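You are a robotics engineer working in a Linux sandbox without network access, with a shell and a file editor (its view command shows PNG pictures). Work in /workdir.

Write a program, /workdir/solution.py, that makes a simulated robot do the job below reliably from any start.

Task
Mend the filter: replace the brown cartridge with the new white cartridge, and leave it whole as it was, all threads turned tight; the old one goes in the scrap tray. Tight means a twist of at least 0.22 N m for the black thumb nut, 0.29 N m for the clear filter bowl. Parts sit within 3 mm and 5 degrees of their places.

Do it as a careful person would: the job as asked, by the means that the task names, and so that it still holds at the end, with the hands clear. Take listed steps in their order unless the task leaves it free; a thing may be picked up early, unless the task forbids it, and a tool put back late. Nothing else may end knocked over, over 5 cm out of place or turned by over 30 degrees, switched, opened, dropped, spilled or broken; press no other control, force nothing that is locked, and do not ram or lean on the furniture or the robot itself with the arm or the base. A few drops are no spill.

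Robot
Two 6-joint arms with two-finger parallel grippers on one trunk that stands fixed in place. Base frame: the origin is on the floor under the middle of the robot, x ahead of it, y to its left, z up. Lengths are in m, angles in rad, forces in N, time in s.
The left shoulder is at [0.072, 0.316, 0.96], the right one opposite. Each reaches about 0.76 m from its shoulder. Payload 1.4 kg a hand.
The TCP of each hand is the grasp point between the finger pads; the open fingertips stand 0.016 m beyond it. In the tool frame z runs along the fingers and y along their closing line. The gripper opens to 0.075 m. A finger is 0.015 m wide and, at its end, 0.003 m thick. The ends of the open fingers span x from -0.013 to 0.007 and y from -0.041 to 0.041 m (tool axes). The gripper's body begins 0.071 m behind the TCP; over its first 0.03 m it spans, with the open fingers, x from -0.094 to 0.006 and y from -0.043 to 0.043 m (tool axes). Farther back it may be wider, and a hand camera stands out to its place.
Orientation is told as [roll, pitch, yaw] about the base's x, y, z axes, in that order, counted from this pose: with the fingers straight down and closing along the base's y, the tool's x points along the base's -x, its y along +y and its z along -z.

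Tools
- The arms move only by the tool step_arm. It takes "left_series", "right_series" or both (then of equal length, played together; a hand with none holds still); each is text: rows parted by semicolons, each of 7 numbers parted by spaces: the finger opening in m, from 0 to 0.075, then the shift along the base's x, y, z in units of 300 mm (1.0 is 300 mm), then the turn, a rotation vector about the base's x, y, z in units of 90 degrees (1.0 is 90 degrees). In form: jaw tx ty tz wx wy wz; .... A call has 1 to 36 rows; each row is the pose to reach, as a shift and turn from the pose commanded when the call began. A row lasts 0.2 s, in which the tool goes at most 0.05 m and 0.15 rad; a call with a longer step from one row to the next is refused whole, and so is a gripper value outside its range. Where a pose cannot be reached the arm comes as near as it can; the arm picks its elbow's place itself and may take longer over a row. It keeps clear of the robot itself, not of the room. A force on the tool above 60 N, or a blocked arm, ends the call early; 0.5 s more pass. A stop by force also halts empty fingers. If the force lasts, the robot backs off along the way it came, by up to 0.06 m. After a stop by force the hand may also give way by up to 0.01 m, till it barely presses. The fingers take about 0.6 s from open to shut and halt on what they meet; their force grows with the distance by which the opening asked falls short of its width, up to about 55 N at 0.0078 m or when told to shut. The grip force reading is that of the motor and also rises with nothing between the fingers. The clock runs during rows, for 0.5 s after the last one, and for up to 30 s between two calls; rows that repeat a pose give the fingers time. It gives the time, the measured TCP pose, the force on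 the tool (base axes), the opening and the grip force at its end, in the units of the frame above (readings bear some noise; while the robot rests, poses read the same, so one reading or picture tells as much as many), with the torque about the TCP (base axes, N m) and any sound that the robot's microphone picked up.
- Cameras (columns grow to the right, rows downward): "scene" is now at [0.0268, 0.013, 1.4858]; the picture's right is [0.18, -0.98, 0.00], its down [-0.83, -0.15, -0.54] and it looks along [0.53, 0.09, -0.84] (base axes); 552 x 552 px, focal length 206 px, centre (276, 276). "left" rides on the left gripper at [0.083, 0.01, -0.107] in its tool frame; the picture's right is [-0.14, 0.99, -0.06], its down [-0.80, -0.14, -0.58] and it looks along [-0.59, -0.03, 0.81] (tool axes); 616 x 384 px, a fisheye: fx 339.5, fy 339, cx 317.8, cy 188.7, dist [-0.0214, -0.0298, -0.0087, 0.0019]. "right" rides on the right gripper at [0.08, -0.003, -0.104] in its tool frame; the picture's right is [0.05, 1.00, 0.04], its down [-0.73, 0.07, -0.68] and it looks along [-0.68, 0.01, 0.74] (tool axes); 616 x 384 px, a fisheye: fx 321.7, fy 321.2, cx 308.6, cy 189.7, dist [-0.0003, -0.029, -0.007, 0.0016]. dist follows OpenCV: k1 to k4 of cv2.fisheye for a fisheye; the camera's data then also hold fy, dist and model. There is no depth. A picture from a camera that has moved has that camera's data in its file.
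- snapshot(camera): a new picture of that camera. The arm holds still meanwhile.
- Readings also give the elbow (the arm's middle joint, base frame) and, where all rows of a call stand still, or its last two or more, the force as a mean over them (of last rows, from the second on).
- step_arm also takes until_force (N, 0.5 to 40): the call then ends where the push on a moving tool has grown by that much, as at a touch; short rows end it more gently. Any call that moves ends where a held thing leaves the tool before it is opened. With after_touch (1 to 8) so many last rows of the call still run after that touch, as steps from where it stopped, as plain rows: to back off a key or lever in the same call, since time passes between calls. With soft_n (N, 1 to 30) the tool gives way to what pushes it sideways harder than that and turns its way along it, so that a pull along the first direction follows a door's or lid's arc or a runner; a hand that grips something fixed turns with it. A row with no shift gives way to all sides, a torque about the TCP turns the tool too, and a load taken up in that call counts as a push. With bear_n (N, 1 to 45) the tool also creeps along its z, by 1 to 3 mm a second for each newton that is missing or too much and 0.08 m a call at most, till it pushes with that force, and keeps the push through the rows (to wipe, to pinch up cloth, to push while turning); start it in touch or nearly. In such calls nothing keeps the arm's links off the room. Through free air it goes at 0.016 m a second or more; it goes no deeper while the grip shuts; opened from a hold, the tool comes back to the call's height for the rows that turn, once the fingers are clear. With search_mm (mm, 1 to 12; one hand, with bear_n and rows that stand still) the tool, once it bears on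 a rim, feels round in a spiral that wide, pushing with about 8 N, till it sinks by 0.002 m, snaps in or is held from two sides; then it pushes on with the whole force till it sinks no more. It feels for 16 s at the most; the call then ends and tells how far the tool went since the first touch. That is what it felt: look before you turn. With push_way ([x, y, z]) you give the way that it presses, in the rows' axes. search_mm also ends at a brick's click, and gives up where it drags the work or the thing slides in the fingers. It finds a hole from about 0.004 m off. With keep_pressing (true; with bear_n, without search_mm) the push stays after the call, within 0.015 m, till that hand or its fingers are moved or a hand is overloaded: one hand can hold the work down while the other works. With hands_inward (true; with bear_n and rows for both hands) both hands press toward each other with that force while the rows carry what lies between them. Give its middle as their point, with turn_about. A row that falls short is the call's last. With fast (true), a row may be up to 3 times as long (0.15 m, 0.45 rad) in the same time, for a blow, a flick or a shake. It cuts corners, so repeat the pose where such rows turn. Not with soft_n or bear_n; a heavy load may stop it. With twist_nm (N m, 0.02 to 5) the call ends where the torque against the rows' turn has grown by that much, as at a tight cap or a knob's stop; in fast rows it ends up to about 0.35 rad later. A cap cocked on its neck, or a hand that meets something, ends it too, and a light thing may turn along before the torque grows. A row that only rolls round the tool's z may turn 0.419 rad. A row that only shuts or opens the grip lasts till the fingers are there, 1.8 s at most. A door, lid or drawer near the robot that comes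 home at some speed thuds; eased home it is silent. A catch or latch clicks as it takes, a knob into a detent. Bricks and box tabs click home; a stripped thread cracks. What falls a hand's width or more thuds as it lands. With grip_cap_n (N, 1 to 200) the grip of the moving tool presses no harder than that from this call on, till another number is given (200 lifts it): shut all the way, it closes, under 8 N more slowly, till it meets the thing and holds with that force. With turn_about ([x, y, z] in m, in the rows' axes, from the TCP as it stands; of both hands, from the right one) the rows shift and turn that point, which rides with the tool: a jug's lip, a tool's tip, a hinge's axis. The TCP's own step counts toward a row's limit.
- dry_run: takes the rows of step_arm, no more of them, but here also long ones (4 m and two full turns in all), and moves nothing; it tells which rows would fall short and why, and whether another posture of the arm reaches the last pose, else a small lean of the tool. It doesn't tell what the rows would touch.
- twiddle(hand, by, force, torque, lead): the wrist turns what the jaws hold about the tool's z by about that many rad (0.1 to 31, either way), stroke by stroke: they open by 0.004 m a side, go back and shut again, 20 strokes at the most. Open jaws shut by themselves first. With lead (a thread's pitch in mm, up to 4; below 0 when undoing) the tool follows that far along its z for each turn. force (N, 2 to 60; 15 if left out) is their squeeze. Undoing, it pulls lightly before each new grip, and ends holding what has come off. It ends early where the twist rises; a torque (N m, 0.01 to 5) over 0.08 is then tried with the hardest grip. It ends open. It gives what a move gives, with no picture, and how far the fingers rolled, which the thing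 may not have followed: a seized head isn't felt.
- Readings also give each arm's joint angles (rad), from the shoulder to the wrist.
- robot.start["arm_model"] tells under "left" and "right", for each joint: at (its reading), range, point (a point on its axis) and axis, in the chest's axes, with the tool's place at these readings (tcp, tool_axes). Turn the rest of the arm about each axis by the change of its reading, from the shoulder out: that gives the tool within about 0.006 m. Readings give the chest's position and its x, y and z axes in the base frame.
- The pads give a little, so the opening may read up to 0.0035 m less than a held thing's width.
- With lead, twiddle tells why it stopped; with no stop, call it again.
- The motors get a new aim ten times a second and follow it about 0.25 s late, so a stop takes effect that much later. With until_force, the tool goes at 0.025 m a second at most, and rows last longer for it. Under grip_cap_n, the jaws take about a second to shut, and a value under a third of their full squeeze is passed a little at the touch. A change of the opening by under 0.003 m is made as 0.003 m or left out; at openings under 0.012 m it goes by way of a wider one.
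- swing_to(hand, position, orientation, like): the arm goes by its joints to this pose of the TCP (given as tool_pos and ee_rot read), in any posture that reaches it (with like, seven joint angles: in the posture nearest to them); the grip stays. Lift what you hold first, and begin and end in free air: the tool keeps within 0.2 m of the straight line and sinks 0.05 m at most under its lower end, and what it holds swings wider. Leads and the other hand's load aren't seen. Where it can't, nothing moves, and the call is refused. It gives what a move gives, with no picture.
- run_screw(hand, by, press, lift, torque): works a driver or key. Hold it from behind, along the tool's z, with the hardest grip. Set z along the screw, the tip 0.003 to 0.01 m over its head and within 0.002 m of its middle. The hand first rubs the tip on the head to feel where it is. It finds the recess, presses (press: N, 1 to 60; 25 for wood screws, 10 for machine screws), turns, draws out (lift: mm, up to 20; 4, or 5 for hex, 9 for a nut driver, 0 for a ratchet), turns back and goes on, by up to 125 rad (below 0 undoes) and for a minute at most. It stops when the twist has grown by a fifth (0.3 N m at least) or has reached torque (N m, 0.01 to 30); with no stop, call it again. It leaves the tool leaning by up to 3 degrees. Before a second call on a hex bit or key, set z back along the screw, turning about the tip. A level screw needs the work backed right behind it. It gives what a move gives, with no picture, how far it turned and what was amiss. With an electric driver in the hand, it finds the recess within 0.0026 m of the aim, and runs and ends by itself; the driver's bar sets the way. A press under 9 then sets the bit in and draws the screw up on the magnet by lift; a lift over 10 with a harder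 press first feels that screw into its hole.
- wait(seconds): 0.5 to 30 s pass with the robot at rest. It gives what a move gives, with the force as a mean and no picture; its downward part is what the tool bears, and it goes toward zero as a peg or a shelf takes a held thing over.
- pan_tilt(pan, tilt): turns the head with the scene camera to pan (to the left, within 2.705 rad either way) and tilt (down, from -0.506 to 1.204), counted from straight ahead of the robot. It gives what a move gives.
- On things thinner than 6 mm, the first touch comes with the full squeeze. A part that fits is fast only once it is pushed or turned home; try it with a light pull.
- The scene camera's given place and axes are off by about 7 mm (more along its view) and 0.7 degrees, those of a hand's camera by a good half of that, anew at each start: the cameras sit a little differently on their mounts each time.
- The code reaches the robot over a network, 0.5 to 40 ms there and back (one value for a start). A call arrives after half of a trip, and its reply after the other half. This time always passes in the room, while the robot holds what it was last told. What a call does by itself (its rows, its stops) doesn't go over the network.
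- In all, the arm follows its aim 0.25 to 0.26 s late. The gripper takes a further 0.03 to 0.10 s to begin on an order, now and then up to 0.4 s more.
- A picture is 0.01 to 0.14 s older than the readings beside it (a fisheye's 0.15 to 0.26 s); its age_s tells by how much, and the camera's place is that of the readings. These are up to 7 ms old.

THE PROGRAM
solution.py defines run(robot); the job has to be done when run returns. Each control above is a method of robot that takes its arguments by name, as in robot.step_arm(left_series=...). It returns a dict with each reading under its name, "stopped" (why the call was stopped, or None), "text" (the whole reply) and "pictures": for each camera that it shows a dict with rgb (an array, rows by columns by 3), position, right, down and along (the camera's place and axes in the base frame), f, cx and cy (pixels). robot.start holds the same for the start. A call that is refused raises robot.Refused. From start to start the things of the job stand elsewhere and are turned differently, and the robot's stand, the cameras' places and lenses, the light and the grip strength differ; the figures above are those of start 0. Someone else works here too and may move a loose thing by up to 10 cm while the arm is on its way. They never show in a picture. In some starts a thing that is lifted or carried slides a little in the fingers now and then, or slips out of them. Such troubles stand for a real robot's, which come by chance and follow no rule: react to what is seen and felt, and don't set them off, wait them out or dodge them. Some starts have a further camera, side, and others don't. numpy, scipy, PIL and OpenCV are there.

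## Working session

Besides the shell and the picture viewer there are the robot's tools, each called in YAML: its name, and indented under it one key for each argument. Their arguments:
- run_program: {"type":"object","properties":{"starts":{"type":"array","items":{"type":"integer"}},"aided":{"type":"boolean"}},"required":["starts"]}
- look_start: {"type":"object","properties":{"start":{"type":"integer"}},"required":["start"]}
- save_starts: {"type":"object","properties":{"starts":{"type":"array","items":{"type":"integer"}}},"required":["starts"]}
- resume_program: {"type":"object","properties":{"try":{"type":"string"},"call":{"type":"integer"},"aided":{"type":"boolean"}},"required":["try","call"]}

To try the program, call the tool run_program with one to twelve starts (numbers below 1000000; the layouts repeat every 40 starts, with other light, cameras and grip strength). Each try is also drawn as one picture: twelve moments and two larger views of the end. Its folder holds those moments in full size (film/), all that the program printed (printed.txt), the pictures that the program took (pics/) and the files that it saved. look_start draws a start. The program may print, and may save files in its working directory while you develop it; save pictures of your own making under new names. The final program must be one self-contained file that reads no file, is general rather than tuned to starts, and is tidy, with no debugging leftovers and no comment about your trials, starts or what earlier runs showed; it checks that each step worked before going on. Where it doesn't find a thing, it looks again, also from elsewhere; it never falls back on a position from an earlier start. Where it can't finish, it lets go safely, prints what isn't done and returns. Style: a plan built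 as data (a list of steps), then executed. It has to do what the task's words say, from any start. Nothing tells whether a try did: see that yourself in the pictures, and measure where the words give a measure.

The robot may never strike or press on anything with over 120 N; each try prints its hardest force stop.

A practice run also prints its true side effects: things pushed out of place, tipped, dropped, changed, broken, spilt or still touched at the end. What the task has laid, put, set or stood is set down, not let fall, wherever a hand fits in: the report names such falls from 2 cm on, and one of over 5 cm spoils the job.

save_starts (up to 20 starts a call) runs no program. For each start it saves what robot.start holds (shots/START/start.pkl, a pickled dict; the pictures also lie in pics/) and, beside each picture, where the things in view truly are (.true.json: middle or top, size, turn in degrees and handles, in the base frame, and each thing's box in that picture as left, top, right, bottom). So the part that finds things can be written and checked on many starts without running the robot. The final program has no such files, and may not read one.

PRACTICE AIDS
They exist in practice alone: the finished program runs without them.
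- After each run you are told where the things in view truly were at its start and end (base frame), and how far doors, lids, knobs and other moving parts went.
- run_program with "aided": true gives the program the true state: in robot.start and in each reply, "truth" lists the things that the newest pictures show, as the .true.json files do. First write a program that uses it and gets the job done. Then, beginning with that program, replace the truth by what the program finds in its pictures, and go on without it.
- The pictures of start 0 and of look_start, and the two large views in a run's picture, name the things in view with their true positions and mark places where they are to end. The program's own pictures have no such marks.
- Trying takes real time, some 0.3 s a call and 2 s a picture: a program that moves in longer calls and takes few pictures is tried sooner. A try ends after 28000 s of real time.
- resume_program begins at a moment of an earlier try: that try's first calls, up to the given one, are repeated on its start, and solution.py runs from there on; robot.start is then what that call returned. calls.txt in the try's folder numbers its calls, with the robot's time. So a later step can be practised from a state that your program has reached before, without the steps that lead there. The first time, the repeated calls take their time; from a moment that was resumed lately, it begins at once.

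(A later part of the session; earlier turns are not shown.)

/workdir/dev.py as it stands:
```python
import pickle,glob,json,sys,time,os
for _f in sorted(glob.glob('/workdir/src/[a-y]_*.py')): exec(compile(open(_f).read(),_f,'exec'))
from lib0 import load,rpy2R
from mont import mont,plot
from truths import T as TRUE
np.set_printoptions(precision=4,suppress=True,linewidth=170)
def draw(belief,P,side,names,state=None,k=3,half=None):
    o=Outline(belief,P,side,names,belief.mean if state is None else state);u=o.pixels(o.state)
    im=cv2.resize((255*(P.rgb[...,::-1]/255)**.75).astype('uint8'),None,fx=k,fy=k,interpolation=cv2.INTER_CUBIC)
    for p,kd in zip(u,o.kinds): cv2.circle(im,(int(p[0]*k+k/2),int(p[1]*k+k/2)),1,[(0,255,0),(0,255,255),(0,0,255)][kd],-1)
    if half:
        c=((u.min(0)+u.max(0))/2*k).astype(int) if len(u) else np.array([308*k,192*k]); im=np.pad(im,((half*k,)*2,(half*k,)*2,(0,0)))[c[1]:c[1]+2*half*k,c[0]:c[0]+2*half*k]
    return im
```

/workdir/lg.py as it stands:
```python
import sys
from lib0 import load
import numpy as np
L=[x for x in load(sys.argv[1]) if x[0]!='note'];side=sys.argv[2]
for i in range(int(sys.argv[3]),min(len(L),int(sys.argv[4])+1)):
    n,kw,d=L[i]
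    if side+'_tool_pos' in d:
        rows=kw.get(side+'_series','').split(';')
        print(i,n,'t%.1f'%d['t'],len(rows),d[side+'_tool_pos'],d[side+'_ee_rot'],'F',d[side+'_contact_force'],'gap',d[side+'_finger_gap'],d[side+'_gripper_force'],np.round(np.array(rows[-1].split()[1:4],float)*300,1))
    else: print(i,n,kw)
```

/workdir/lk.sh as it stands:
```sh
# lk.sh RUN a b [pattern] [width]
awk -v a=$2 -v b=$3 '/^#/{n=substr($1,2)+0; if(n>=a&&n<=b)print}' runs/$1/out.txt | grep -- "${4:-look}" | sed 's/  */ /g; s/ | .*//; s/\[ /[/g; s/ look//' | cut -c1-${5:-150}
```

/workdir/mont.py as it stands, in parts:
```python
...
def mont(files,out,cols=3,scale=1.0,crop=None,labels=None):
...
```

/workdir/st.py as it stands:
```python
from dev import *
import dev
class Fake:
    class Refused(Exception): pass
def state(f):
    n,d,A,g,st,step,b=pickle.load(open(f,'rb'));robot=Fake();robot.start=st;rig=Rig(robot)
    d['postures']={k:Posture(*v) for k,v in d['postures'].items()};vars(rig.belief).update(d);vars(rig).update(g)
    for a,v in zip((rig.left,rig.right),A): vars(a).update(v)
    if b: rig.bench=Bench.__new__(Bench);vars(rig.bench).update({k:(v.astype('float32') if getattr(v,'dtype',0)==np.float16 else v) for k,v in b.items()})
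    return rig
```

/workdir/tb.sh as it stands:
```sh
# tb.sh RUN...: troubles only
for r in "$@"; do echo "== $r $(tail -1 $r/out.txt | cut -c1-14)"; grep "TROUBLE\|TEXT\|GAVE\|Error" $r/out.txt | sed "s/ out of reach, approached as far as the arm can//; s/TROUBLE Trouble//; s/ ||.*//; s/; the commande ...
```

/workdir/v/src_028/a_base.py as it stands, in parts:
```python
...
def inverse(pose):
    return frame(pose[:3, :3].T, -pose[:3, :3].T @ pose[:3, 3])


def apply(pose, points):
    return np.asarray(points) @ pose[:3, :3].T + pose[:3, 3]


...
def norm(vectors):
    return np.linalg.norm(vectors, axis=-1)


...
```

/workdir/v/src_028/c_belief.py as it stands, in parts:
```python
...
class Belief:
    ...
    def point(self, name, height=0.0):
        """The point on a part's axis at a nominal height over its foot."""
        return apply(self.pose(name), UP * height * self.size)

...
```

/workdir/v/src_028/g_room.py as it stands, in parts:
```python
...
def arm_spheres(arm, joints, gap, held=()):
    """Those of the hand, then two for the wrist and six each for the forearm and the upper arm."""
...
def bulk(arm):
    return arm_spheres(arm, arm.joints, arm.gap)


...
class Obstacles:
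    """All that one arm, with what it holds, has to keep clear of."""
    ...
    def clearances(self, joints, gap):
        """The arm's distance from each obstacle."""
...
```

```bash
cd /workdir; ./tb.sh runs/028*
```

```text
== runs/028_start0 real time 1950
#322 t725 ("something is in the left hand's way") reach<centre_over_head<start_thread<screw_on
#347 t756 ('the bowl has not sunk onto its thread') start_thread<screw_on
#363 t785 GAVE UP
== runs/028_start2 real time 278.
#29 t52 ('something lies where the filter is to stand') set_down<shift_part<move_filter<bring_filter
#38 t65 ('the left hand cannot reach [0.368 0.304 0.757]') stretch_to<travel<bring_over<shift_part<move_filter<bring_filter
#70 t107 GAVE UP
== runs/028_start21 real time 694.
#68 t123   TEXT None ["left hand: row 1 (row 1: the arm can't take that pose from this posture; short by 0.0 m and 0.052 rad)"]
#110 t221   TEXT stopped in row 16 (right hand): the held thing left the tool
#110 t221 ('stopped in row 16 (right hand): the held thing left the tool
#130 t250 ('the port is not between the fingers') hold_head<take_off
#187 t321 GAVE UP
== runs/028_start3 real time 2069
== runs/028_start37 real time 1515
#120 t239 ('something lies where the bowl is to stand') set_down<shift_part<take_off
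#217 t501   TEXT None ["right hand: row 9 (row 9: the arm would meet the robot's body; short by 0.005 m and 0.017 rad)"]
#219 t503   TEXT None ["right hand: row 1 (row 1: the arm would meet the robot's body; short by 0.006 m and 0.017 rad)"]
#220 t503 ('the right arm has fallen short') send<send<play<follow<travel<face<find<recover<fitting_arm<fit_cartridge
#229 t522   TEXT None ["right hand: row 9 (row 9: the arm would meet the robot's body; short by 0.007 m and 0.017 rad)"]
#231 t524   TEXT None ["right hand: row 1 (row 1: the arm would meet the robot's body; short by 0.005 m and 0.017 rad)"]
#232 t524 ('the right arm has fallen short') send<send<play<follow<travel<face<find<recover<fitting_arm<fit_cartridge
#241 t544   TEXT None ["right hand: row 10 (row 10: the arm would meet the robot's body; short by 0.004 m and 0.017 rad)"]
#243 t546   TEXT None ["right hand: row 1 (row 1: the arm would meet the robot's body; short by 0.004 m and 0.0 rad)"]
#244 t546 ('the right arm has fallen short') send<send<play<follow<travel<face<find<recover<fitting_arm<fit_cartridge
#253 t566   TEXT None ["right hand: row 9 (row 9: the arm would meet the robot's body; short by 0.005 m and 0.017 rad)"]
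#255 t567   TEXT None ["right hand: row 1 (row 1: the arm would meet the robot's body; short by 0.006 m and 0.017 rad)"]
== runs/028_start4 real time 2009
#35 t60 ('something lies where the filter is to stand') set_down<shift_part<move_filter<bring_filter
#98 t190   TEXT None ["left hand: row 1 (row 1: the arm can't take that pose from this posture; short by 0.0 m and 0.052 rad)"]
== runs/028_start6 real time 1923
== runs/028_start7 real time 1132
#72 t133   TEXT None ["left hand: row 1 (row 1: the arm can't take that pose from this posture; short by 0.0 m and 0.052 rad)"]
#108 t220 ("something is in the left hand's way") reach<set_down<shift_part<take_off
#126 t247   TEXT None ['heard: thud']
#128 t248 ('the bowl is not where it should be') check<set_down<shift_part<take_off
#142 t291 ('there is no room for looking') easiest<face<find<recover<take_off
#175 t413 GAVE UP
== runs/028_start8 real time 2063
#65 t109 ('the port is not between the fingers') hold_head
#99 t151 ('the filter has moved') seen_grip<straddle<unscrew<take_off
#290 t570 ('the thumb nut has not sunk onto its thread') start_thread<screw_on
```

```bash
cd /workdir && grep -v "stroke\|twist" runs/028_start2/out.txt | sed 's/  */ /g' | cut -c1-210 | head -40; echo; grep -v "stroke\|twist" runs/028_start4/out.txt | sed 's/  */ /g' | cut -c1-210 | head -32
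```

```text
#0 t0 STEP 0 look over the table real 0 cpu 0 size 1.000 table 0.7400
#5 t9 STEP 1 take a closer look at the filter and the scrap tray real 8 cpu 1 size 1.000 table 0.7400
#7 t12 search l head True 3 first 0.92/158 top 0.92/158 0.68/379 0.65/302 table [ 0.446 0.273 0. -0. 0. -1.198] || head [0.439, 0.271, 0.793] y-68 t0
#9 t17 look l head 0.65/450 [-0.0 2.2 -5.0] old[ 0.0 -0.0] nut[103.9] bowl[35.0] || head [0.439, 0.271, 0.793] y-68 t0 | nut [0.439, 0.271, 0.846] y111 t0 | bowl [0.439, 0.271, 0.82] y-140 t0
#11 t22 look l head 0.62/443 [0.4 0.8 0.0] old[0.0 0.0] nut[104.0] bowl[35.1] || head [0.439, 0.271, 0.793] y-68 t0 | nut [0.439, 0.271, 0.846] y111 t0 | bowl [0.439, 0.271, 0.82] y-140 t0
#13 t25 look l head 0.68/468 [-2.2 0.6 -0.7] old[-0.0 0.1] nut[104.1] bowl[35.2] || head [0.439, 0.271, 0.793] y-68 t0 | nut [0.439, 0.271, 0.846] y111 t0 | bowl [0.439, 0.271, 0.82] y-140 t0
#15 t28 tray [0.424 0.0528] [0.45 0.0368] || [0.43, 0.042, 0.75]
#15 t28 STEP 2 stand the filter where both hands reach it real 29 cpu 3 size 0.974 table 0.7385
#15 t28 choose_station -> [0.416 0.22 0.7385 0. 0. 2.7704]
#15 t28 choose_grip head -> [-0.6635 0. ]
#17 t34 look l head 0.59/556 [ 0.2 -1.7 1.0] old[0.0 0.1] nut[104.1] bowl[35.3] || head [0.439, 0.271, 0.793] y-68 t0 | nut [0.439, 0.271, 0.846] y111 t0 | bowl [0.439, 0.271, 0.82] y-140 t0
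#19 t36 look l head 0.60/663 [-0.0 -0.7 -0.7] old[0.1 0.1] nut[104.2] bowl[35.3] || head [0.439, 0.271, 0.793] y-68 t0 | nut [0.439, 0.271, 0.846] y111 t0 | bowl [0.439, 0.271, 0.82] y-140 t0
#23 t41 look l head 0.59/653 [ 0.4 0.3 -0.0] old[0.1 0.1] nut[104.2] bowl[35.3] hand [ 1.3 0.2 -102.5 3.9 3.9] head [0.0 0.0 0.0 2.9 6.0] || head [0.438, 0.271, 0.807] y-68 t0 | nut [0.438, 0.271, 0.86] y111 t0
#23 t41 choose_yaw head -> None
#25 t45 look l head 0.09/653 0.43/625 [ 8.0 0.7 23.2] old[0.1 0.1] nut[104.2] bowl[35.3] hand [ -6.2 1.5 -125.6 13.5 -4.6] head [ 0.0 0.0 0.0 4.0 -45.5] || head [0.415, 0.216, 0.793] y-25 t0 | nut [0.415, 0.216
#29 t52 lower head -> 0.007
#29 t52 TROUBLE Trouble('something lies where the filter is to stand') set_down<shift_part<move_filter<bring_filter || head [0.415, 0.214, 0.793] y-23 t0 | nut [0.415, 0.215, 0.846] y156 t0 | bowl [0.415, 0.215
Trying to stand the filter where both hands reach it: something lies where the filter is to stand
#35 t59 look l head 0.57/601 [-4.4 0.4 8.3] old[0.1 0.0] nut[104.2] bowl[35.3] hand [ -2.3 2.0 -133.9 17.3 4.6] head [0.0 0.0 0.0 2.2 3.0] || head [0.417, 0.216, 0.802] y-23 t0 | nut [0.417, 0.216, 0.855] y156 
#35 t59 take_stock -> None
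#35 t59 choose_station -> [ 0.368 0.304 0.7392 0. 0. -0.9508]
#38 t65 look l head 0.58/599 [ 0.0 0.0 -0.0] old[0.2 0.0] nut[104.2] bowl[35.3] hand [ -2.4 2.1 -133.9 17.4 4.7] head [0.0 0.0 0.0 3.3 7.6] || head [0.418, 0.216, 0.814] y-23 t1 | nut [0.418, 0.216, 0.867] y156
#38 t65 choose_yaw head -> None
#38 t65 TROUBLE Trouble('the left hand cannot reach [0.368 0.304 0.757]') stretch_to<travel<bring_over<shift_part<move_filter<bring_filter || head [0.418, 0.216, 0.814] y-23 t1 | nut [0.418, 0.216, 0.867] y156 
Trying to stand the filter where both hands reach it: the left hand cannot reach [0.368 0.304 0.757]
#41 t69 look l head 0.60/599 [-0.1 -0.0 0.2] old[0.2 0.0] nut[104.3] bowl[35.4] hand [ -2.4 2.0 -134.1 17.1 6.8] head [ 0.0 0.0 0.0 4.5 14.7] || head [0.418, 0.216, 0.827] y-23 t1 | nut [0.419, 0.216, 0.88] y15
#41 t69 take_stock -> None
#43 t72 look l head 0.60/597 [ 0.0 0.0 -0.0] old[ 0.2 -0.0] nut[104.3] bowl[35.4] hand [ -2.4 2.1 -134.1 17.2 7.0] head [ 0.0 0.0 0.0 4.9 18.0] || head [0.419, 0.216, 0.842] y-23 t1 | nut [0.42, 0.216, 0.895] y
#43 t72 choose_yaw head -> None
#43 t72 TROUBLE Trouble('the left hand cannot reach [0.368 0.304 0.757]') stretch_to<travel<bring_over<shift_part<move_filter<bring_filter || head [0.419, 0.216, 0.842] y-23 t1 | nut [0.42, 0.216, 0.895] y156 t
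Trying to stand the filter where both hands reach it: the left hand cannot reach [0.368 0.304 0.757]
#46 t75 look l head 0.61/597 [-0.0 0.0 0.1] old[ 0.2 -0.0] nut[104.3] bowl[35.4] hand [ -2.5 2.0 -134.1 16.4 7.4] head [ 0.0 0.0 0.0 8.1 21.8] || head [0.419, 0.217, 0.855] y-23 t1 | nut [0.42, 0.216, 0.909] y1
#46 t75 take_stock -> None
#49 t79 look l head 0.61/598 [-0.0 -0.0 -0.1] old[ 0.2 -0.0] nut[104.3] bowl[35.4] hand [ -2.4 2.0 -134.1 16.3 6.4] head [ 0.0 0.0 0.0 10.9 17.8] || head [0.421, 0.217, 0.871] y-23 t1 | nut [0.422, 0.217, 0.924
#49 t79 choose_yaw head -> None
#49 t79 TROUBLE Trouble('the left hand cannot reach [0.368 0.304 0.757]') stretch_to<travel<bring_over<shift_part<move_filter<bring_filter || head [0.421, 0.217, 0.871] y-23 t1 | nut [0.422, 0.217, 0.924] y156 
Trying to stand the filter where both hands reach it: the left hand cannot reach [0.368 0.304 0.757]
#56 t88 look l head 0.60/600 [ 0.0 -0.0 -0.1] old[ 0.2 -0.0] nut[104.3] bowl[35.5] hand [ -2.4 2.0 -134.0 16.0 6.6] head [ 0.0 0.0 0.0 11.2 11.0] || head [0.424, 0.217, 0.887] y-23 t1 | nut [0.425, 0.216, 0.94]
#56 t88 take_stock -> None
#62 t96 look l head 0.61/602 [ 0.1 0.0 -0.1] old[ 0.3 -0.1] nut[104.3] bowl[35.5] hand [ -2.5 2.0 -134.0 15.9 6.6] head [ 0.0 0.0 0.0 2.6 -39.9] || head [0.424, 0.217, 0.907] y-23 t2 | nut [0.422, 0.217, 0.96] 

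#0 t0 STEP 0 look over the table real 0 cpu 0 size 1.000 table 0.7400
#5 t9 STEP 1 take a closer look at the filter and the scrap tray real 8 cpu 1 size 1.000 table 0.7400
#7 t13 search l head True 3 first 0.92/165 top 0.92/165 0.66/330 0.63/262 table [ 0.542 0.257 0. 0. -0. 1.052] || head [0.536, 0.267, 0.791] y-118 t0
#9 t17 look l head 0.67/375 [-1.5 3.0 -5.3] old[-0.1 0.0] nut[103.3] bowl[34.5] || head [0.536, 0.267, 0.791] y-118 t0 | nut [0.536, 0.267, 0.843] y-160 t0 | bowl [0.536, 0.267, 0.817] y46 t0
#11 t22 look l head 0.68/395 [ 1.4 0.2 -0.0] old[-0.1 0.0] nut[103.4] bowl[34.7] || head [0.536, 0.267, 0.791] y-118 t0 | nut [0.536, 0.267, 0.843] y-160 t0 | bowl [0.536, 0.267, 0.817] y46 t0
#13 t26 look l head 0.70/404 [-0.3 0.2 1.6] old[-0.1 0.0] nut[103.4] bowl[34.7] || head [0.536, 0.267, 0.791] y-118 t0 | nut [0.536, 0.267, 0.843] y-160 t0 | bowl [0.536, 0.267, 0.817] y46 t0
#15 t29 tray [0.5136 0.0706] [0.5285 0.0539] || [0.516, 0.068, 0.749]
#15 t29 STEP 2 stand the filter where both hands reach it real 30 cpu 3 size 0.966 table 0.7362
#15 t29 choose_station -> [0.44 0.208 0.7362 0. 0. 2.7286]
#15 t29 choose_grip head -> [0.2116 0.15 ]
#17 t33 look l head 0.66/519 [-0.4 -0.3 -0.2] old[-0.1 0.0] nut[103.4] bowl[34.7] || head [0.536, 0.267, 0.791] y-118 t0 | nut [0.536, 0.267, 0.843] y-160 t0 | bowl [0.536, 0.267, 0.817] y46 t0
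#19 t35 look l head 0.65/606 [ 1.3 1.1 -0.2] old[-0.0 -0.0] nut[103.5] bowl[34.8] || head [0.536, 0.267, 0.791] y-118 t0 | nut [0.536, 0.267, 0.843] y-160 t0 | bowl [0.536, 0.267, 0.817] y46 t0
#25 t43 look l head 0.64/585 [ 0.0 -0.6 -0.2] old[-0.0 -0.1] nut[103.5] bowl[34.9] hand [ -13.6 0.1 -101.3 2.3 153.6] head [ 0.0 0.0 0.0 -0.6 -11.0] || head [0.538, 0.266, 0.813] y-117 t1 | nut [0.537, 0.266, 0
#25 t43 choose_yaw head -> None
#27 t48 look l head 0.10/597 0.39/584 [10.6 -0.7 18.9] old[-0.0 -0.1] nut[103.5] bowl[34.8] hand [ -21.1 -0.2 -120.6 9.7 97.3] head [ 0.0 0.0 0.0 -51.7 -66.0] || head [0.449, 0.222, 0.792] y158 t2 | nut [0.447,
#35 t60 lower head -> 0.0073
#35 t60 TROUBLE Trouble('something lies where the filter is to stand') set_down<shift_part<move_filter<bring_filter || head [0.445, 0.216, 0.792] y158 t0 | nut [0.444, 0.215, 0.843] y116 t0 | bowl [0.444, 0.215
Trying to stand the filter where both hands reach it: something lies where the filter is to stand
#43 t71 look l head 0.64/555 [-5.1 0.0 8.5] old[-0.0 -0.0] nut[103.5] bowl[34.9] hand [ -16.0 -0.8 -129.1 -2.9 97.3] head [0.0 0.0 0.0 4.4 7.4] || head [0.441, 0.215, 0.803] y158 t1 | nut [0.442, 0.215, 0.855] 
#43 t71 take_stock -> None
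#43 t71 choose_station -> [0.44 0.28 0.7377 0. 0. 3.0408]
#45 t77 look l head 0.63/557 [-0.0 -0.0 0.1] old[ 0.0 -0.0] nut[103.5] bowl[34.9] hand [ -16.0 -0.8 -129.2 -3.1 97.8] head [ 0.0 0.0 0.0 5.3 15.0] || head [0.439, 0.215, 0.822] y158 t1 | nut [0.44, 0.215, 0.874
#45 t77 choose_yaw head -> None
#47 t79 look l head 0.67/556 [0.0 0.0 0.0] old[0.0 0.0] nut[103.5] bowl[34.9] hand [ -16.0 -0.8 -129.2 -3.1 98.0] head [ 0.0 0.0 0.0 -2.0 17.9] || head [0.429, 0.289, 0.803] y175 t1 | nut [0.43, 0.289, 0.855] y
#50 t84 lower head -> -0.0005
#54 t87 look l head 0.63/462 [ 0.8 0.1 -0.3] old[0.0 0.0] nut[103.5] bowl[34.9] || head [0.43, 0.289, 0.791] y175 t0 | nut [0.43, 0.289, 0.843] y133 t0 | bowl [0.43, 0.289, 0.817] y-22 t0
#56 t91 search l head True 2 first 0.65/268 top 0.65/308 0.65/268 table [0.433 0.282 0. 0. 0. 3.04 ] || head [0.43, 0.289, 0.791] y175 t0
#58 t95 look l head 0.65/402 [ 0.4 -1.1 0.8] old[0.0 0.0] nut[103.5] bowl[34.9] || head [0.43, 0.289, 0.791] y175 t0 | nut [0.43, 0.289, 0.843] y133 t0 | bowl [0.43, 0.289, 0.817] y-22 t0
#60 t99 look l head 0.65/401 [-0.4 -0.3 -0.2] old[0.0 0.0] nut[103.5] bowl[34.9] || head [0.43, 0.289, 0.791] y175 t0 | nut [0.43, 0.289, 0.843] y133 t0 | bowl [0.43, 0.289, 0.817] y-22 t0
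#62 t102 look l head 0.71/376 [ 0.2 -0.3 0.2] old[0.0 0.1] nut[103.5] bowl[34.9] || head [0.43, 0.289, 0.791] y175 t0 | nut [0.43, 0.289, 0.843] y133 t0 | bowl [0.43, 0.289, 0.817] y-22 t0
#62 t102 STEP 3 hold the filter's head real 192 cpu 15 size 0.964 table 0.7375
#65 t111 search r head True 3 first 0.92/166 top 0.92/166 0.71/348 0.70/272 table [ 0.438 0.284 -0. -0. 0. 3.012] || head [0.43, 0.289, 0.791] y175 t0
```

```bash
cd /workdir && grep -H " tray \[" runs/028*/out.txt | sed 's/runs.028_//; s/.out.txt//; s/  */ /g'; ./lk.sh 028_start7 92 145 . 230 | grep -v "twist"
```

```text
start0:#15 t27 tray [0.4698 0.1324] [0.4931 0.1353] || [0.473, 0.138, 0.752]
start0:#153 t358 tray [0.4931 0.1353] [0.4858 0.1244] || [0.473, 0.138, 0.752]
start0:#170 t383 tray [0.4858 0.1244] [0.483 0.1277] || [0.473, 0.138, 0.752]
start2:#15 t28 tray [0.424 0.0528] [0.45 0.0368] || [0.43, 0.042, 0.75]
start21:#15 t28 tray [0.4781 0.235 ] [0.5021 0.219 ] || [0.483, 0.228, 0.751]
start3:#15 t29 tray [ 0.5193 -0.0018] [ 0.5288 -0.0197] || [0.513, -0.007, 0.753]
start3:#164 t402 tray [ 0.5288 -0.0197] [ 0.5208 -0.0237] || [0.513, -0.007, 0.753]
start3:#181 t427 tray [ 0.5208 -0.0237] [ 0.5193 -0.0218] || [0.513, -0.007, 0.753]
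start37:#15 t29 tray [ 0.3363 -0.1673] [ 0.3342 -0.1773] || [0.325, -0.161, 0.745]
start37:#192 t451 tray [ 0.3342 -0.1773] [ 0.3363 -0.1753] || [0.325, -0.161, 0.745]
start37:#211 t479 tray [ 0.3363 -0.1753] [ 0.3363 -0.1719] || [0.325, -0.161, 0.745]
start4:#15 t29 tray [0.5136 0.0706] [0.5285 0.0539] || [0.516, 0.068, 0.749]
start4:#185 t394 tray [0.5285 0.0539] [0.5336 0.0586] || [0.516, 0.068, 0.749]
start4:#203 t419 tray [0.5336 0.0586] [0.5296 0.0626] || [0.516, 0.068, 0.749]
start6:#15 t29 tray [0.549 0.0618] [0.5629 0.0558] || [0.561, 0.066, 0.743]
start6:#147 t332 tray [0.5629 0.0558] [0.5619 0.0574] || [0.561, 0.066, 0.743]
start6:#165 t357 tray [0.5619 0.0574] [0.5608 0.0612] || [0.561, 0.066, 0.743]
start7:#15 t29 tray [ 0.318 -0.1622] [ 0.322 -0.1742] || [0.311, -0.16, 0.754]
start8:#15 t28 tray [0.4516 0.0823] [0.4596 0.0823] || [0.459, 0.086, 0.752]
start8:#191 t408 tray [0.4596 0.0823] [0.4594 0.0871] || [0.459, 0.086, 0.752]
start8:#208 t432 tray [0.4594 0.0871] [0.4594 0.0911] || [0.459, 0.086, 0.752]
#92 t184 TEXT None ["left hand out of reach, approached as far as the arm can: row 1 (row 1: the arm can't take that pose from this posture; short by 0.0 m and 0.052 rad)"]
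#94 t189 stroke bowl -0.32>1.30 jaw 49.9 gap 54.5 rise 4.7 lag6 19 Tz -0.10 gf 52.1 off [1.0 1.1] R [0.1 0.1 0.1 -0.7 -3.4 3.4] [24.6]
#96 t192 comes_off bowl -> False
#97 t192 l head 0.54/620 0.54/616 [-1.6 -0.5 0.1] old[0.0 -0.1] nut[104.2] bowl[42.6] || head [0.431, 0.089, 0.799] y-70 t0
#98 t198 stroke bowl -0.32>1.30 jaw 49.9 gap 54.2 rise 9.9 lag6 9 Tz -0.02 gf 52.3 off [0.9 -2.1] R [0.0 -0.0 -0.0 0.5 1.2 -1.9] [24.6]
#100 t200 l bowl 0.56/158 [2.3 -0.2 5.4] hand [0.6 -0.1 -83.6 1.4 0.8] head [-0.2 -4.4 53.8 -6.3 -7.6] || bowl [0.43, 0.085, 0.845] y-70 t1
#100 t200 comes_off bowl -> True
#100 t200 choose_parking nut -> [0.512 0.148 0.7418]
#100 t200 choose_parking bowl -> [0.428 0.172 0.7418]
#102 t206 l bowl 0.67/217 [0.2 0.0 -0.1] hand [0.5 -0.1 -83.5 0.7 0.1] head [-0.6 -0.4 130.7 0.7 4.2] || bowl [0.431, 0.088, 0.922] y-70 t0
#102 t206 choose_yaw bowl -> -0.9348
#105 t216 l bowl 0.65/222 [-0.1 0.1 0.1] hand [0.5 -0.1 -83.6 -0.8 1.9] head [-4.8 74.0 29.6 -11.4 -31.2] || bowl [0.426, 0.162, 0.822] y162 t2
#108 t220 TROUBLE Trouble("something is in the left hand's way") reach<set_down<shift_part<take_off || head [0.432, 0.09, 0.798] y-70 t0
#113 t226 l bowl 0.67/224 [-0.1 0.3 -0.3] hand [0.6 -0.2 -83.3 -8.1 0.7] head [-6.0 73.8 46.0 -20.6 -33.0] || bowl [0.424, 0.163, 0.837] y162 t2
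#113 t226 take_stock -> None
#113 t226 choose_parking nut -> [0.512 0.148 0.7418]
#113 t226 choose_parking bowl -> [0.428 0.184 0.7418]
#115 t231 l bowl 0.70/225 [-0.0 0.0 -0.0] hand [0.6 -0.2 -83.3 -8.7 1.5] head [-5.2 73.4 62.5 -20.6 -31.4] || bowl [0.425, 0.162, 0.853] y162 t2
#115 t231 choose_yaw bowl -> -1.2054
#117 t233 l bowl 0.63/223 [-0.5 -0.0 -0.4] hand [1.1 -0.2 -82.9 -8.8 1.9] head [-11.5 84.8 26.8 -14.3 -7.4] || bowl [0.42, 0.172, 0.819] y146 t2
#124 t245 lower bowl -> 0.0003
#126 t247 TEXT None ['heard: thud']
#127 t248 TEXT None ['heard: thud']
#128 t248 l bowl 0.05/193 0.06/195 FAIL [0.0 0.0 0.0] || bowl [0.468, 0.114, 0.029] y-156 t90
#128 t248 TROUBLE Trouble('the bowl is not where it should be') check<set_down<shift_part<take_off || head [0.432, 0.09, 0.798] y-70 t0
#132 t254 take_stock -> None
#134 t258 search l bowl False 56 first 0.07/86 top 0.48/18 0.45/21 0.36/39 0.31/25 table [0.409 0.218 -0. 0. 0. -1.184] || bowl [0.468, 0.114, 0.029] y-156 t90
#136 t268 search l bowl False 56 first 0.20/74 top 0.30/95 0.30/15 0.25/76 0.23/78 table [0.409 0.218 -0. 0. 0. -1.184] || bowl [0.468, 0.114, 0.029] y-156 t90
#138 t279 search l bowl False 56 first 0.08/78 top 0.45/20 0.38/111 0.31/36 0.29/69 table [0.409 0.218 -0. 0. 0. -1.184] || bowl [0.468, 0.114, 0.029] y-156 t90
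#142 t291 TROUBLE Trouble('there is no room foring') easiest<face<find<recover<take_off || head [0.432, 0.09, 0.798] y-70 t0
#143 t295 take_stock -> None
#145 t300 search l bowl False 56 first 0.08/84 top 0.50/14 0.44/25 0.33/46 0.31/63 table [0.409 0.218 -0. 0. 0. -1.184] || bowl [0.468, 0.114, 0.029] y-156 t90
```

```bash
cd /workdir && cat mont.py | head -30; ls runs/028_start7 | head -80 | tr '\n' ' '; ls runs/028_start7/film; sed -n 120,128p runs/028_start7/calls.txt | cut -c1-200; python lg.py runs/028_start7 left 104 128
```

```text
import sys,cv2,numpy as np
def mont(files,out,cols=3,scale=1.0,crop=None,labels=None):
    ims=[]
    for i,f in enumerate(files):
        im=cv2.imread(f) if isinstance(f,str) else f
        if crop: im=im[crop[1]:crop[3],crop[0]:crop[2]]
        if scale!=1: im=cv2.resize(im,None,fx=scale,fy=scale,interpolation=cv2.INTER_CUBIC if scale>1 else cv2.INTER_AREA)
        im=im.copy()
        lab=labels[i] if labels else (f.split('/')[-1] if isinstance(f,str) else str(i))
        cv2.putText(im,str(lab),(3,14),0,0.45,(0,255,255),1)
        ims.append(im)
    h=max(i.shape[0] for i in ims); w=max(i.shape[1] for i in ims)
    rows=(len(ims)+cols-1)//cols
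    M=np.zeros((rows*h,cols*w,3),np.uint8)
    for k,im in enumerate(ims):
        M[(k//cols)*h:(k//cols)*h+im.shape[0],(k%cols)*w:(k%cols)*w+im.shape[1]]=im
    cv2.imwrite(out,M)
if __name__=='__main__':
    mont(sys.argv[4:],sys.argv[1],int(sys.argv[2]),float(sys.argv[3]))
def plot(x,y,c=None,w=300,h=200,line=False):
    im=np.full((h,w,3),255,np.uint8); x=np.array(x,float);y=np.array(y,float)
    fx=lambda v:int(30+(w-40)*(v-x.min())/(np.ptp(x)+1e-12)); fy=lambda v:int(h-20-(h-40)*(v-y.min())/(np.ptp(y)+1e-12))
    col=[(255,0,0),(0,0,255),(0,150,0),(0,0,0),(200,0,200),(0,160,220)]
    for i in range(len(x)):
        cv2.circle(im,(fx(x[i]),fy(y[i])),2,col[0 if c is None else int(c[i])%6],-1)
        if line and i: cv2.line(im,(fx(x[i-1]),fy(y[i-1])),(fx(x[i]),fy(y[i])),(150,150,150))
    for t,p in [(y.max(),(0,28)),(y.min(),(0,h-22)),(x.min(),(25,h-4)),(x.max(),(w-50,h-4))]: cv2.putText(im,'%.4g'%t,p,0,0.35,(0,0,0))
    cv2.rectangle(im,(0,0),(w-1,h-1),(0,0,0)); return im
calls.txt film film.png fit0007.jpg fit0009.jpg fit0011.jpg fit0013.jpg fit0017.jpg fit0019.jpg fit0025.jpg fit0027.jpg fit0036.jpg fit0038.jpg fit0040.jpg fit0042.jpg fit0044.jpg fit0047.jpg fit0049.jpg fit0051.jpg fit0053.jpg fit0055.jpg fit0057.jpg fit0063.jpg fit0065.jpg fit0068.jpg fit0071.jpg fit0082.jpg fit0097.jpg fit0100.jpg fit0102.jpg fit0105.jpg fit0113.jpg fit0115.jpg fit0117.jpg fit0128.jpg fit0134.jpg fit0136.jpg fit0138.jpg fit0145.jpg fit0147.jpg fit0149.jpg fit0156.jpg fit0158.jpg fit0160.jpg fit0167.jpg fit0169.jpg fit0171.jpg fit0179.jpg log.pkl out.txt pics printed.txt s0.pkl s1.pkl s2.pkl s3.pkl s4.pkl solution.py x108.pkl x128.pkl x142.pkl x153.pkl x164.pkl x175.pkl 00_0s.png
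01_23s.png
02_46s.png
03_71s.png
04_105s.png
05_139s.png
06_168s.png
07_214s.png
08_268s.png
09_331s.png
10_372s.png
11_424s.png
120 238.2 s step_arm
121 239.7 s step_arm
122 241.3 s step_arm
123 242.8 s step_arm
124 244.8 s step_arm
125 245.6 s step_arm
126 246.6 s step_arm
127 248.5 s step_arm
128 248.6 s snapshot
104 step_arm t215.6 4 [0.4259, 0.1653, 0.8547] [0.0, -0.012, -0.962] F [2.8, -0.5, 9.7] gap 0.0542 52.6 [ -9.4   4.  -16.1]
105 snapshot {'camera': 'left'}
106 step_arm t217.3 5 [0.425, 0.1659, 0.8542] [0.005, -0.019, -0.96] F [3.1, -1.8, 15.0] gap 0.0542 52.0 [ -2.    0.7 -12.1]
107 step_arm t218.9 5 [0.425, 0.166, 0.8542] [0.005, -0.019, -0.96] F [1.2, -2.0, 13.9] gap 0.0542 52.7 [-0.9  0.4 -2.3]
108 step_arm t220.4 5 [0.425, 0.1667, 0.8541] [0.005, -0.021, -0.96] F [4.3, -2.6, 15.6] gap 0.0542 52.4 [-0.9  0.4 -2.3]
109 wait t221.9 1 [0.4249, 0.1668, 0.8541] [0.005, -0.021, -0.96] F [4.1, -2.4, 15.8] gap 0.0542 51.9 []
110 step_arm t223.7 6 [0.4224, 0.1664, 0.8698] [0.002, -0.016, -0.961] F [-1.1, 0.4, -3.9] gap 0.0542 52.2 [17.5 -7.9 64.8]
111 step_arm t225.1 4 [0.423, 0.1673, 0.87] [0.0, -0.016, -0.958] F [-2.1, -0.2, -2.4] gap 0.0542 52.0 [-0.5  2.9 -9. ]
112 step_arm t226.4 4 [0.4238, 0.1656, 0.8708] [0.003, -0.018, -0.963] F [-6.0, 2.8, -3.7] gap 0.0542 51.9 [-0.1 -2.6  0.9]
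113 snapshot {'camera': 'left'}
114 step_arm t231.0 5 [0.4245, 0.165, 0.8872] [0.002, -0.019, -0.962] F [-1.9, 1.2, -4.6] gap 0.0542 52.3 [ 0.6 -1.3 26.9]
115 snapshot {'camera': 'left'}
116 step_arm t233.3 7 [0.421, 0.1776, 0.8511] [-0.014, -0.007, -1.239] F [4.8, -3.9, 12.6] gap 0.0542 52.5 [-15.9  25.1 -75.6]
117 snapshot {'camera': 'left'}
118 step_arm t235.1 5 [0.42, 0.1792, 0.85] [-0.009, -0.007, -1.237] F [0.5, -2.1, 16.5] gap 0.0542 52.6 [ -1.7   2.1 -12.4]
119 step_arm t236.6 5 [0.4198, 0.1803, 0.8494] [-0.006, -0.003, -1.234] F [2.4, -2.2, 17.8] gap 0.0542 52.3 [-1.3 -1.6 -1.9]
120 step_arm t238.2 5 [0.4197, 0.1804, 0.8493] [-0.006, -0.002, -1.234] F [0.1, -0.3, 17.1] gap 0.0542 52.3 [-0.2  0.6 -1.9]
121 step_arm t239.7 5 [0.4197, 0.1807, 0.8491] [-0.005, 0.0, -1.234] F [0.4, -0.3, 18.3] gap 0.0542 53.0 [-0.7  0.5 -1.7]
122 step_arm t241.3 5 [0.4196, 0.1807, 0.849] [-0.005, 0.0, -1.234] F [0.6, -1.2, 19.2] gap 0.0542 52.1 [-1.5 -1.7 -1.9]
123 step_arm t242.8 5 [0.4196, 0.1808, 0.8489] [-0.005, 0.0, -1.234] F [0.4, -1.0, 19.2] gap 0.0542 53.2 [-0.6  0.3 -1.4]
124 step_arm t244.8 7 [0.4047, 0.2103, 0.8247] [-0.038, 0.115, -1.213] F [-1.1, 3.7, 14.5] gap 0.0542 51.7 [ -0.8   3.4 -14.1]
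125 step_arm t245.6 1 [0.4052, 0.2131, 0.8254] [-0.037, 0.121, -1.211] F [0.7, -0.1, 5.1] gap 0.0542 51.5 [-5.6 20.7 22.6]
126 step_arm t246.6 1 [0.405, 0.2128, 0.8233] [-0.039, 0.124, -1.211] F [-0.9, 1.2, 2.4] gap 0.0722 0.1 [0. 0. 0.]
127 step_arm t248.5 7 [0.4053, 0.2079, 0.8684] [-0.042, 0.129, -1.213] F [-0.5, 1.3, -3.1] gap 0.0722 0.1 [ 9.  -9.3 67. ]
128 snapshot {'camera': 'left'}
```

```bash
cd /workdir && python - <<'E'
from mont import *
r='runs/028_start7/'
a=cv2.imread(r+'film/07_214s.png');print(a.shape)
ims=[cv2.resize(a,(616,int(616*a.shape[0]/a.shape[1])))]+[cv2.resize(cv2.imread(r+f),(616,384)) for f in('fit0105.jpg','fit0117.jpg','fit0128.jpg')]
mont(ims,'v/a.png',2)
from st import *
rig=state(r+'x108.pkl');L,R=rig.left,rig.right
o=Obstacles(rig,L);print(o.clearances(L.joints,L.gap))
A=arm_spheres(L,L.joints,L.gap);Bk=bulk(R)
D=norm(A[:,None,:3]-Bk[:,:3])-A[:,3:]-Bk[:,3]
for k in np.argsort(D.ravel())[:6]:
    i,j=np.unravel_index(k,D.shape);print(i,j,D[i,j],apply(inverse(L.pose),A[i,:3]),apply(inverse(R.pose),Bk[j,:3]))
print(apply(inverse(L.pose),rig.belief.point('nut',.0143)))
E
```

```text
(400, 640, 3)
[ 0.0191  0.1774  0.4416  0.2246  0.0647  0.1995  0.0494  0.0165 -0.0025  0.0214  0.6491  0.0171  0.1824]
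16 32 0.049399300438550856 [-0.062  -0.0391 -0.057 ] [ 0.091  -0.0049 -0.1184]
15 32 0.05315990777014459 [-0.035  -0.0391 -0.057 ] [ 0.091  -0.0049 -0.1184]
17 32 0.054289971562082165 [-0.09   -0.0391 -0.057 ] [ 0.091  -0.0049 -0.1184]
13 32 0.05630407374609114 [-0.037  -0.0351 -0.032 ] [ 0.091  -0.0049 -0.1184]
17 31 0.060345906035096125 [-0.09   -0.0391 -0.057 ] [ 0.055  0.    -0.124]
14 32 0.06431917958081358 [-0.008  -0.0391 -0.057 ] [ 0.091  -0.0049 -0.1184]
[-0.0665 -0.0382 -0.0045]
```

View /workdir/v/a.png

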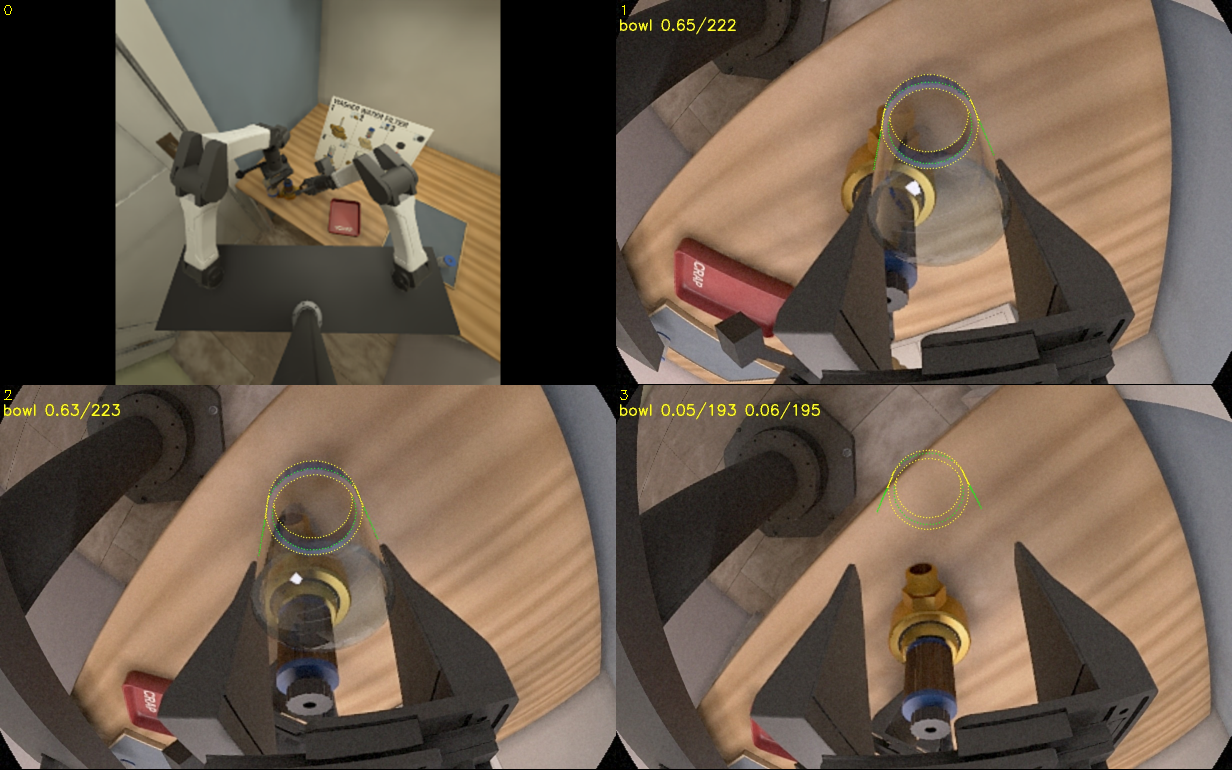

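```bash
cd /workdir && ./lk.sh 028_start21 40 135 . 200 | grep -v "twist" | head -60
```

```text
#40 t65 l head 0.63/446 [-0.1 -0.7 -0.0] old[-0.1 0.0] nut[103.1] bowl[33.9] || head [0.376, 0.152, 0.794] y-63 t0
#40 t65 STEP 3 hold the filter's head real 91 cpu 9 size 0.980 table 0.7394
#43 t73 search r head True 3 first 0.91/151 top 0.91/151 0.65/326 0.64/394 table [0.372 0.147 -0. -0. 0. -1.113] || head [0.376, 0.152, 0.794] y-63 t0
#45 t78 r head 0.64/428 [0.4 -1.1 1.6] old[-0.1 0.1] nut[103.1] bowl[33.9] || head [0.376, 0.152, 0.794] y-63 t0
#47 t82 r head 0.66/463 [-1.9 1.9 -3.1] old[-0.0 0.1] nut[103.1] bowl[33.9] || head [0.376, 0.152, 0.794] y-63 t0
#49 t86 r head 0.68/432 [2.1 0.8 -0.4] old[-0.0 0.1] nut[103.2] bowl[33.9] || head [0.376, 0.152, 0.794] y-63 t0
#51 t92 r head 0.65/414 [-0.4 -3.0 2.5] old[-0.0 0.1] nut[103.2] bowl[34.0] || head [0.376, 0.152, 0.794] y-63 t0
#53 t94 r head 0.63/558 [1.4 0.2 0.2] old[-0.0 0.1] nut[103.2] bowl[34.0] || head [0.376, 0.152, 0.794] y-63 t0
#58 t100 r head 0.56/638 [2.3 1.0 0.7] old[0.0 0.1] nut[103.3] bowl[34.0] || head [0.377, 0.153, 0.794] y-61 t0
#58 t100 STEP 4 unscrew the bowl and set it aside real 140 cpu 13 size 0.985 table 0.7375
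#60 t105 l head 0.61/522 [-11.2 1.5 -0.4] old[0.0 0.1] nut[103.3] bowl[34.0] || head [0.377, 0.153, 0.794] y-61 t0
#62 t107 l head 0.58/494 [0.1 0.2 -0.1] old[0.0 0.1] nut[103.3] bowl[34.1] || head [0.377, 0.153, 0.794] y-61 t0
#64 t110 l head 0.62/631 [-0.3 -0.3 -0.2] old[0.0 0.1] nut[103.3] bowl[34.1] || head [0.377, 0.153, 0.794] y-61 t0
#65 t116 stroke bowl -0.20>1.35 jaw 0.0 gap 53.8 rise 1.1 lag6 22 Tz -0.09 gf 58.7 off [0.6 -1.4] R [0.1 0.0 0.0 -0.2 -1.9 1.3] [24.2]
#66 t116 l head 0.57/624 [0.5 -0.8 -0.4] old[0.0 0.1] nut[103.3] bowl[34.8] || head [0.377, 0.153, 0.794] y-62 t0
#67 t122 stroke bowl -0.20>1.35 jaw 49.0 gap 54.1 rise 2.1 lag6 27 Tz -0.14 gf 57.2 off [-0.5 -1.0] R [-0.1 0.1 0.1 -0.5 -3.5 5.1] [24.2]
#68 t123 TEXT None ["left hand out of reach, approached as far as the arm can: row 1 (row 1: the arm can't take that pose from this posture; short by 0.0 m and 0.052 rad)"]
#70 t129 stroke bowl -0.20>1.35 jaw 49.0 gap 54.3 rise 1.0 lag6 20 Tz -0.11 gf 57.6 off [-0.2 -1.3] R [-0.1 -0.1 -0.1 -0.6 0.6 -0.4] [24.2]
#71 t130 TEXT None ["left hand out of reach, approached as far as the arm can: row 1 (row 1: the arm can't take that pose from this posture; short by 0.0 m and 0.052 rad)"]
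#73 t136 stroke bowl -0.20>1.35 jaw 49.0 gap 53.8 rise 0.6 lag6 19 Tz -0.10 gf 57.9 off [0.2 -2.1] R [-0.0 -0.1 -0.1 -0.2 0.5 -0.7] [24.2]
#74 t138 TEXT None ["left hand out of reach, approached as far as the arm can: row 1 (row 1: the arm can't take that pose from this posture; short by 0.0 m and 0.052 rad)"]
#76 t142 stroke bowl -0.20>1.35 jaw 49.0 gap 53.8 rise 2.0 lag6 23 Tz -0.15 gf 48.4 off [-0.2 -1.0] R [0.1 0.1 0.1 0.5 -0.8 0.9] [24.2]
#77 t142 l head 0.57/621 [1.1 -0.0 -0.4] old[-0.0 0.1] nut[103.3] bowl[37.6] || head [0.377, 0.153, 0.794] y-62 t0
#78 t145 TEXT None ["left hand out of reach, approached as far as the arm can: row 1 (row 1: the arm can't take that pose from this posture; short by 0.0 m and 0.052 rad)"]
#80 t150 stroke bowl -0.20>1.35 jaw 49.0 gap 54.1 rise 1.6 lag6 22 Tz -0.09 gf 58.1 off [0.4 0.0] R [-0.0 0.1 0.0 0.3 0.1 0.3] [24.2]
#81 t151 TEXT None ["left hand out of reach, approached as far as the arm can: row 1 (row 1: the arm can't take that pose from this posture; short by 0.0 m and 0.052 rad)"]
#83 t156 stroke bowl -0.20>1.35 jaw 49.0 gap 54.3 rise 1.0 lag6 21 Tz -0.13 gf 57.8 off [-0.1 -0.9] R [-0.0 0.0 -0.0 0.2 0.4 -0.4] [24.2]
#84 t158 TEXT None ["left hand out of reach, approached as far as the arm can: row 1 (row 1: the arm can't take that pose from this posture; short by 0.0 m and 0.052 rad)"]
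#86 t164 stroke bowl -0.20>1.35 jaw 49.0 gap 54.3 rise 0.2 lag6 25 Tz -0.14 gf 57.2 off [0.7 -0.5] R [0.1 -0.0 0.0 -0.4 -0.4 -0.2] [24.2]
#87 t165 TEXT None ["left hand out of reach, approached as far as the arm can: row 1 (row 1: the arm can't take that pose from this posture; short by 0.0 m and 0.052 rad)"]
#89 t171 stroke bowl -0.20>1.35 jaw 49.0 gap 54.1 rise 0.5 lag6 20 Tz -0.14 gf 57.6 off [0.1 -0.3] R [-0.2 0.0 -0.1 0.1 0.2 0.8] [24.2]
#90 t171 l head 0.54/645 0.55/646 [0.7 -0.0 -0.4] old[-0.0 0.1] nut[103.3] bowl[40.3] || head [0.377, 0.153, 0.794] y-62 t0
#91 t174 TEXT None ["left hand out of reach, approached as far as the arm can: row 1 (row 1: the arm can't take that pose from this posture; short by 0.0 m and 0.052 rad)"]
#93 t179 stroke bowl -0.20>1.35 jaw 49.0 gap 53.8 rise 0.7 lag6 20 Tz -0.10 gf 47.5 off [0.9 -0.9] R [0.0 -0.1 -0.0 -0.2 0.6 -1.1] [24.2]
#94 t180 TEXT None ["left hand out of reach, approached as far as the arm can: row 1 (row 1: the arm can't take that pose from this posture; short by 0.0 m and 0.052 rad)"]
#96 t186 stroke bowl -0.20>1.35 jaw 49.0 gap 53.8 rise 1.1 lag6 23 Tz -0.12 gf 57.8 off [0.6 -0.6] R [0.0 0.1 0.1 0.3 -0.7 0.9] [24.2]
#97 t187 TEXT None ["left hand out of reach, approached as far as the arm can: row 1 (row 1: the arm can't take that pose from this posture; short by 0.0 m and 0.052 rad)"]
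#99 t192 stroke bowl -0.20>1.35 jaw 49.0 gap 54.3 rise 1.0 lag6 22 Tz -0.08 gf 58.2 off [0.1 -0.5] R [-0.1 0.2 0.2 1.9 -0.1 0.9] [24.2]
#100 t194 TEXT None ["left hand out of reach, approached as far as the arm can: row 1 (row 1: the arm can't take that pose from this posture; short by 0.0 m and 0.052 rad)"]
#102 t200 stroke bowl -0.20>1.35 jaw 49.0 gap 54.3 rise 1.0 lag6 23 Tz -0.09 gf 56.9 off [0.6 -0.9] R [0.1 0.1 0.1 0.2 0.5 -0.7] [24.2]
#103 t200 l head 0.53/639 0.53/639 [-1.1 -0.8 -0.1] old[-0.0 0.1] nut[103.3] bowl[43.6] || head [0.377, 0.154, 0.794] y-62 t0
#104 t206 stroke bowl -0.20>1.35 jaw 49.0 gap 54.1 rise 1.2 lag6 16 Tz -0.13 gf 57.1 off [-0.0 -0.8] R [-0.1 -0.2 -0.2 -0.9 0.1 0.0] [24.2]
#105 t208 TEXT None ["left hand out of reach, approached as far as the arm can: row 1 (row 1: the arm can't take that pose from this posture; short by 0.0 m and 0.052 rad)"]
#107 t214 stroke bowl -0.20>1.35 jaw 49.0 gap 53.8 rise 5.2 lag6 14 Tz -0.07 gf 57.3 off [1.9 -2.1] R [-0.1 -0.1 -0.2 -0.5 0.8 -0.5] [24.2]
#109 t216 comes_off bowl -> False
#110 t221 TEXT stopped in row 16 (right hand): the held thing left the tool; the commanded pose is now the measured one ['stopped in row 16 (right hand): the held thing left the tool; the commanded po
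#110 t221 TROUBLE Trouble('stopped in row 16 (right hand): the held thing left the tool; the commanded pose is now the measured one') send<play<stroke<<lambda><unscrew<take_off || head [0.374, 0.146, 
#117 t229 take_stock -> None
#120 t236 r head 0.58/470 [-5.1 -8.6 -4.2] old[-0.0 0.1] nut[103.3] bowl[44.2] || head [0.37, 0.145, 0.794] y7 t0
#124 t241 r head 0.55/537 0.55/533 [1.4 -2.2 -1.7] old[-0.0 0.1] nut[103.3] bowl[44.2] || head [0.37, 0.145, 0.794] y7 t0
#130 t250 TROUBLE Trouble('the port is not between the fingers') hold_head<take_off || head [0.37, 0.145, 0.794] y7 t0
#134 t255 take_stock -> None
```

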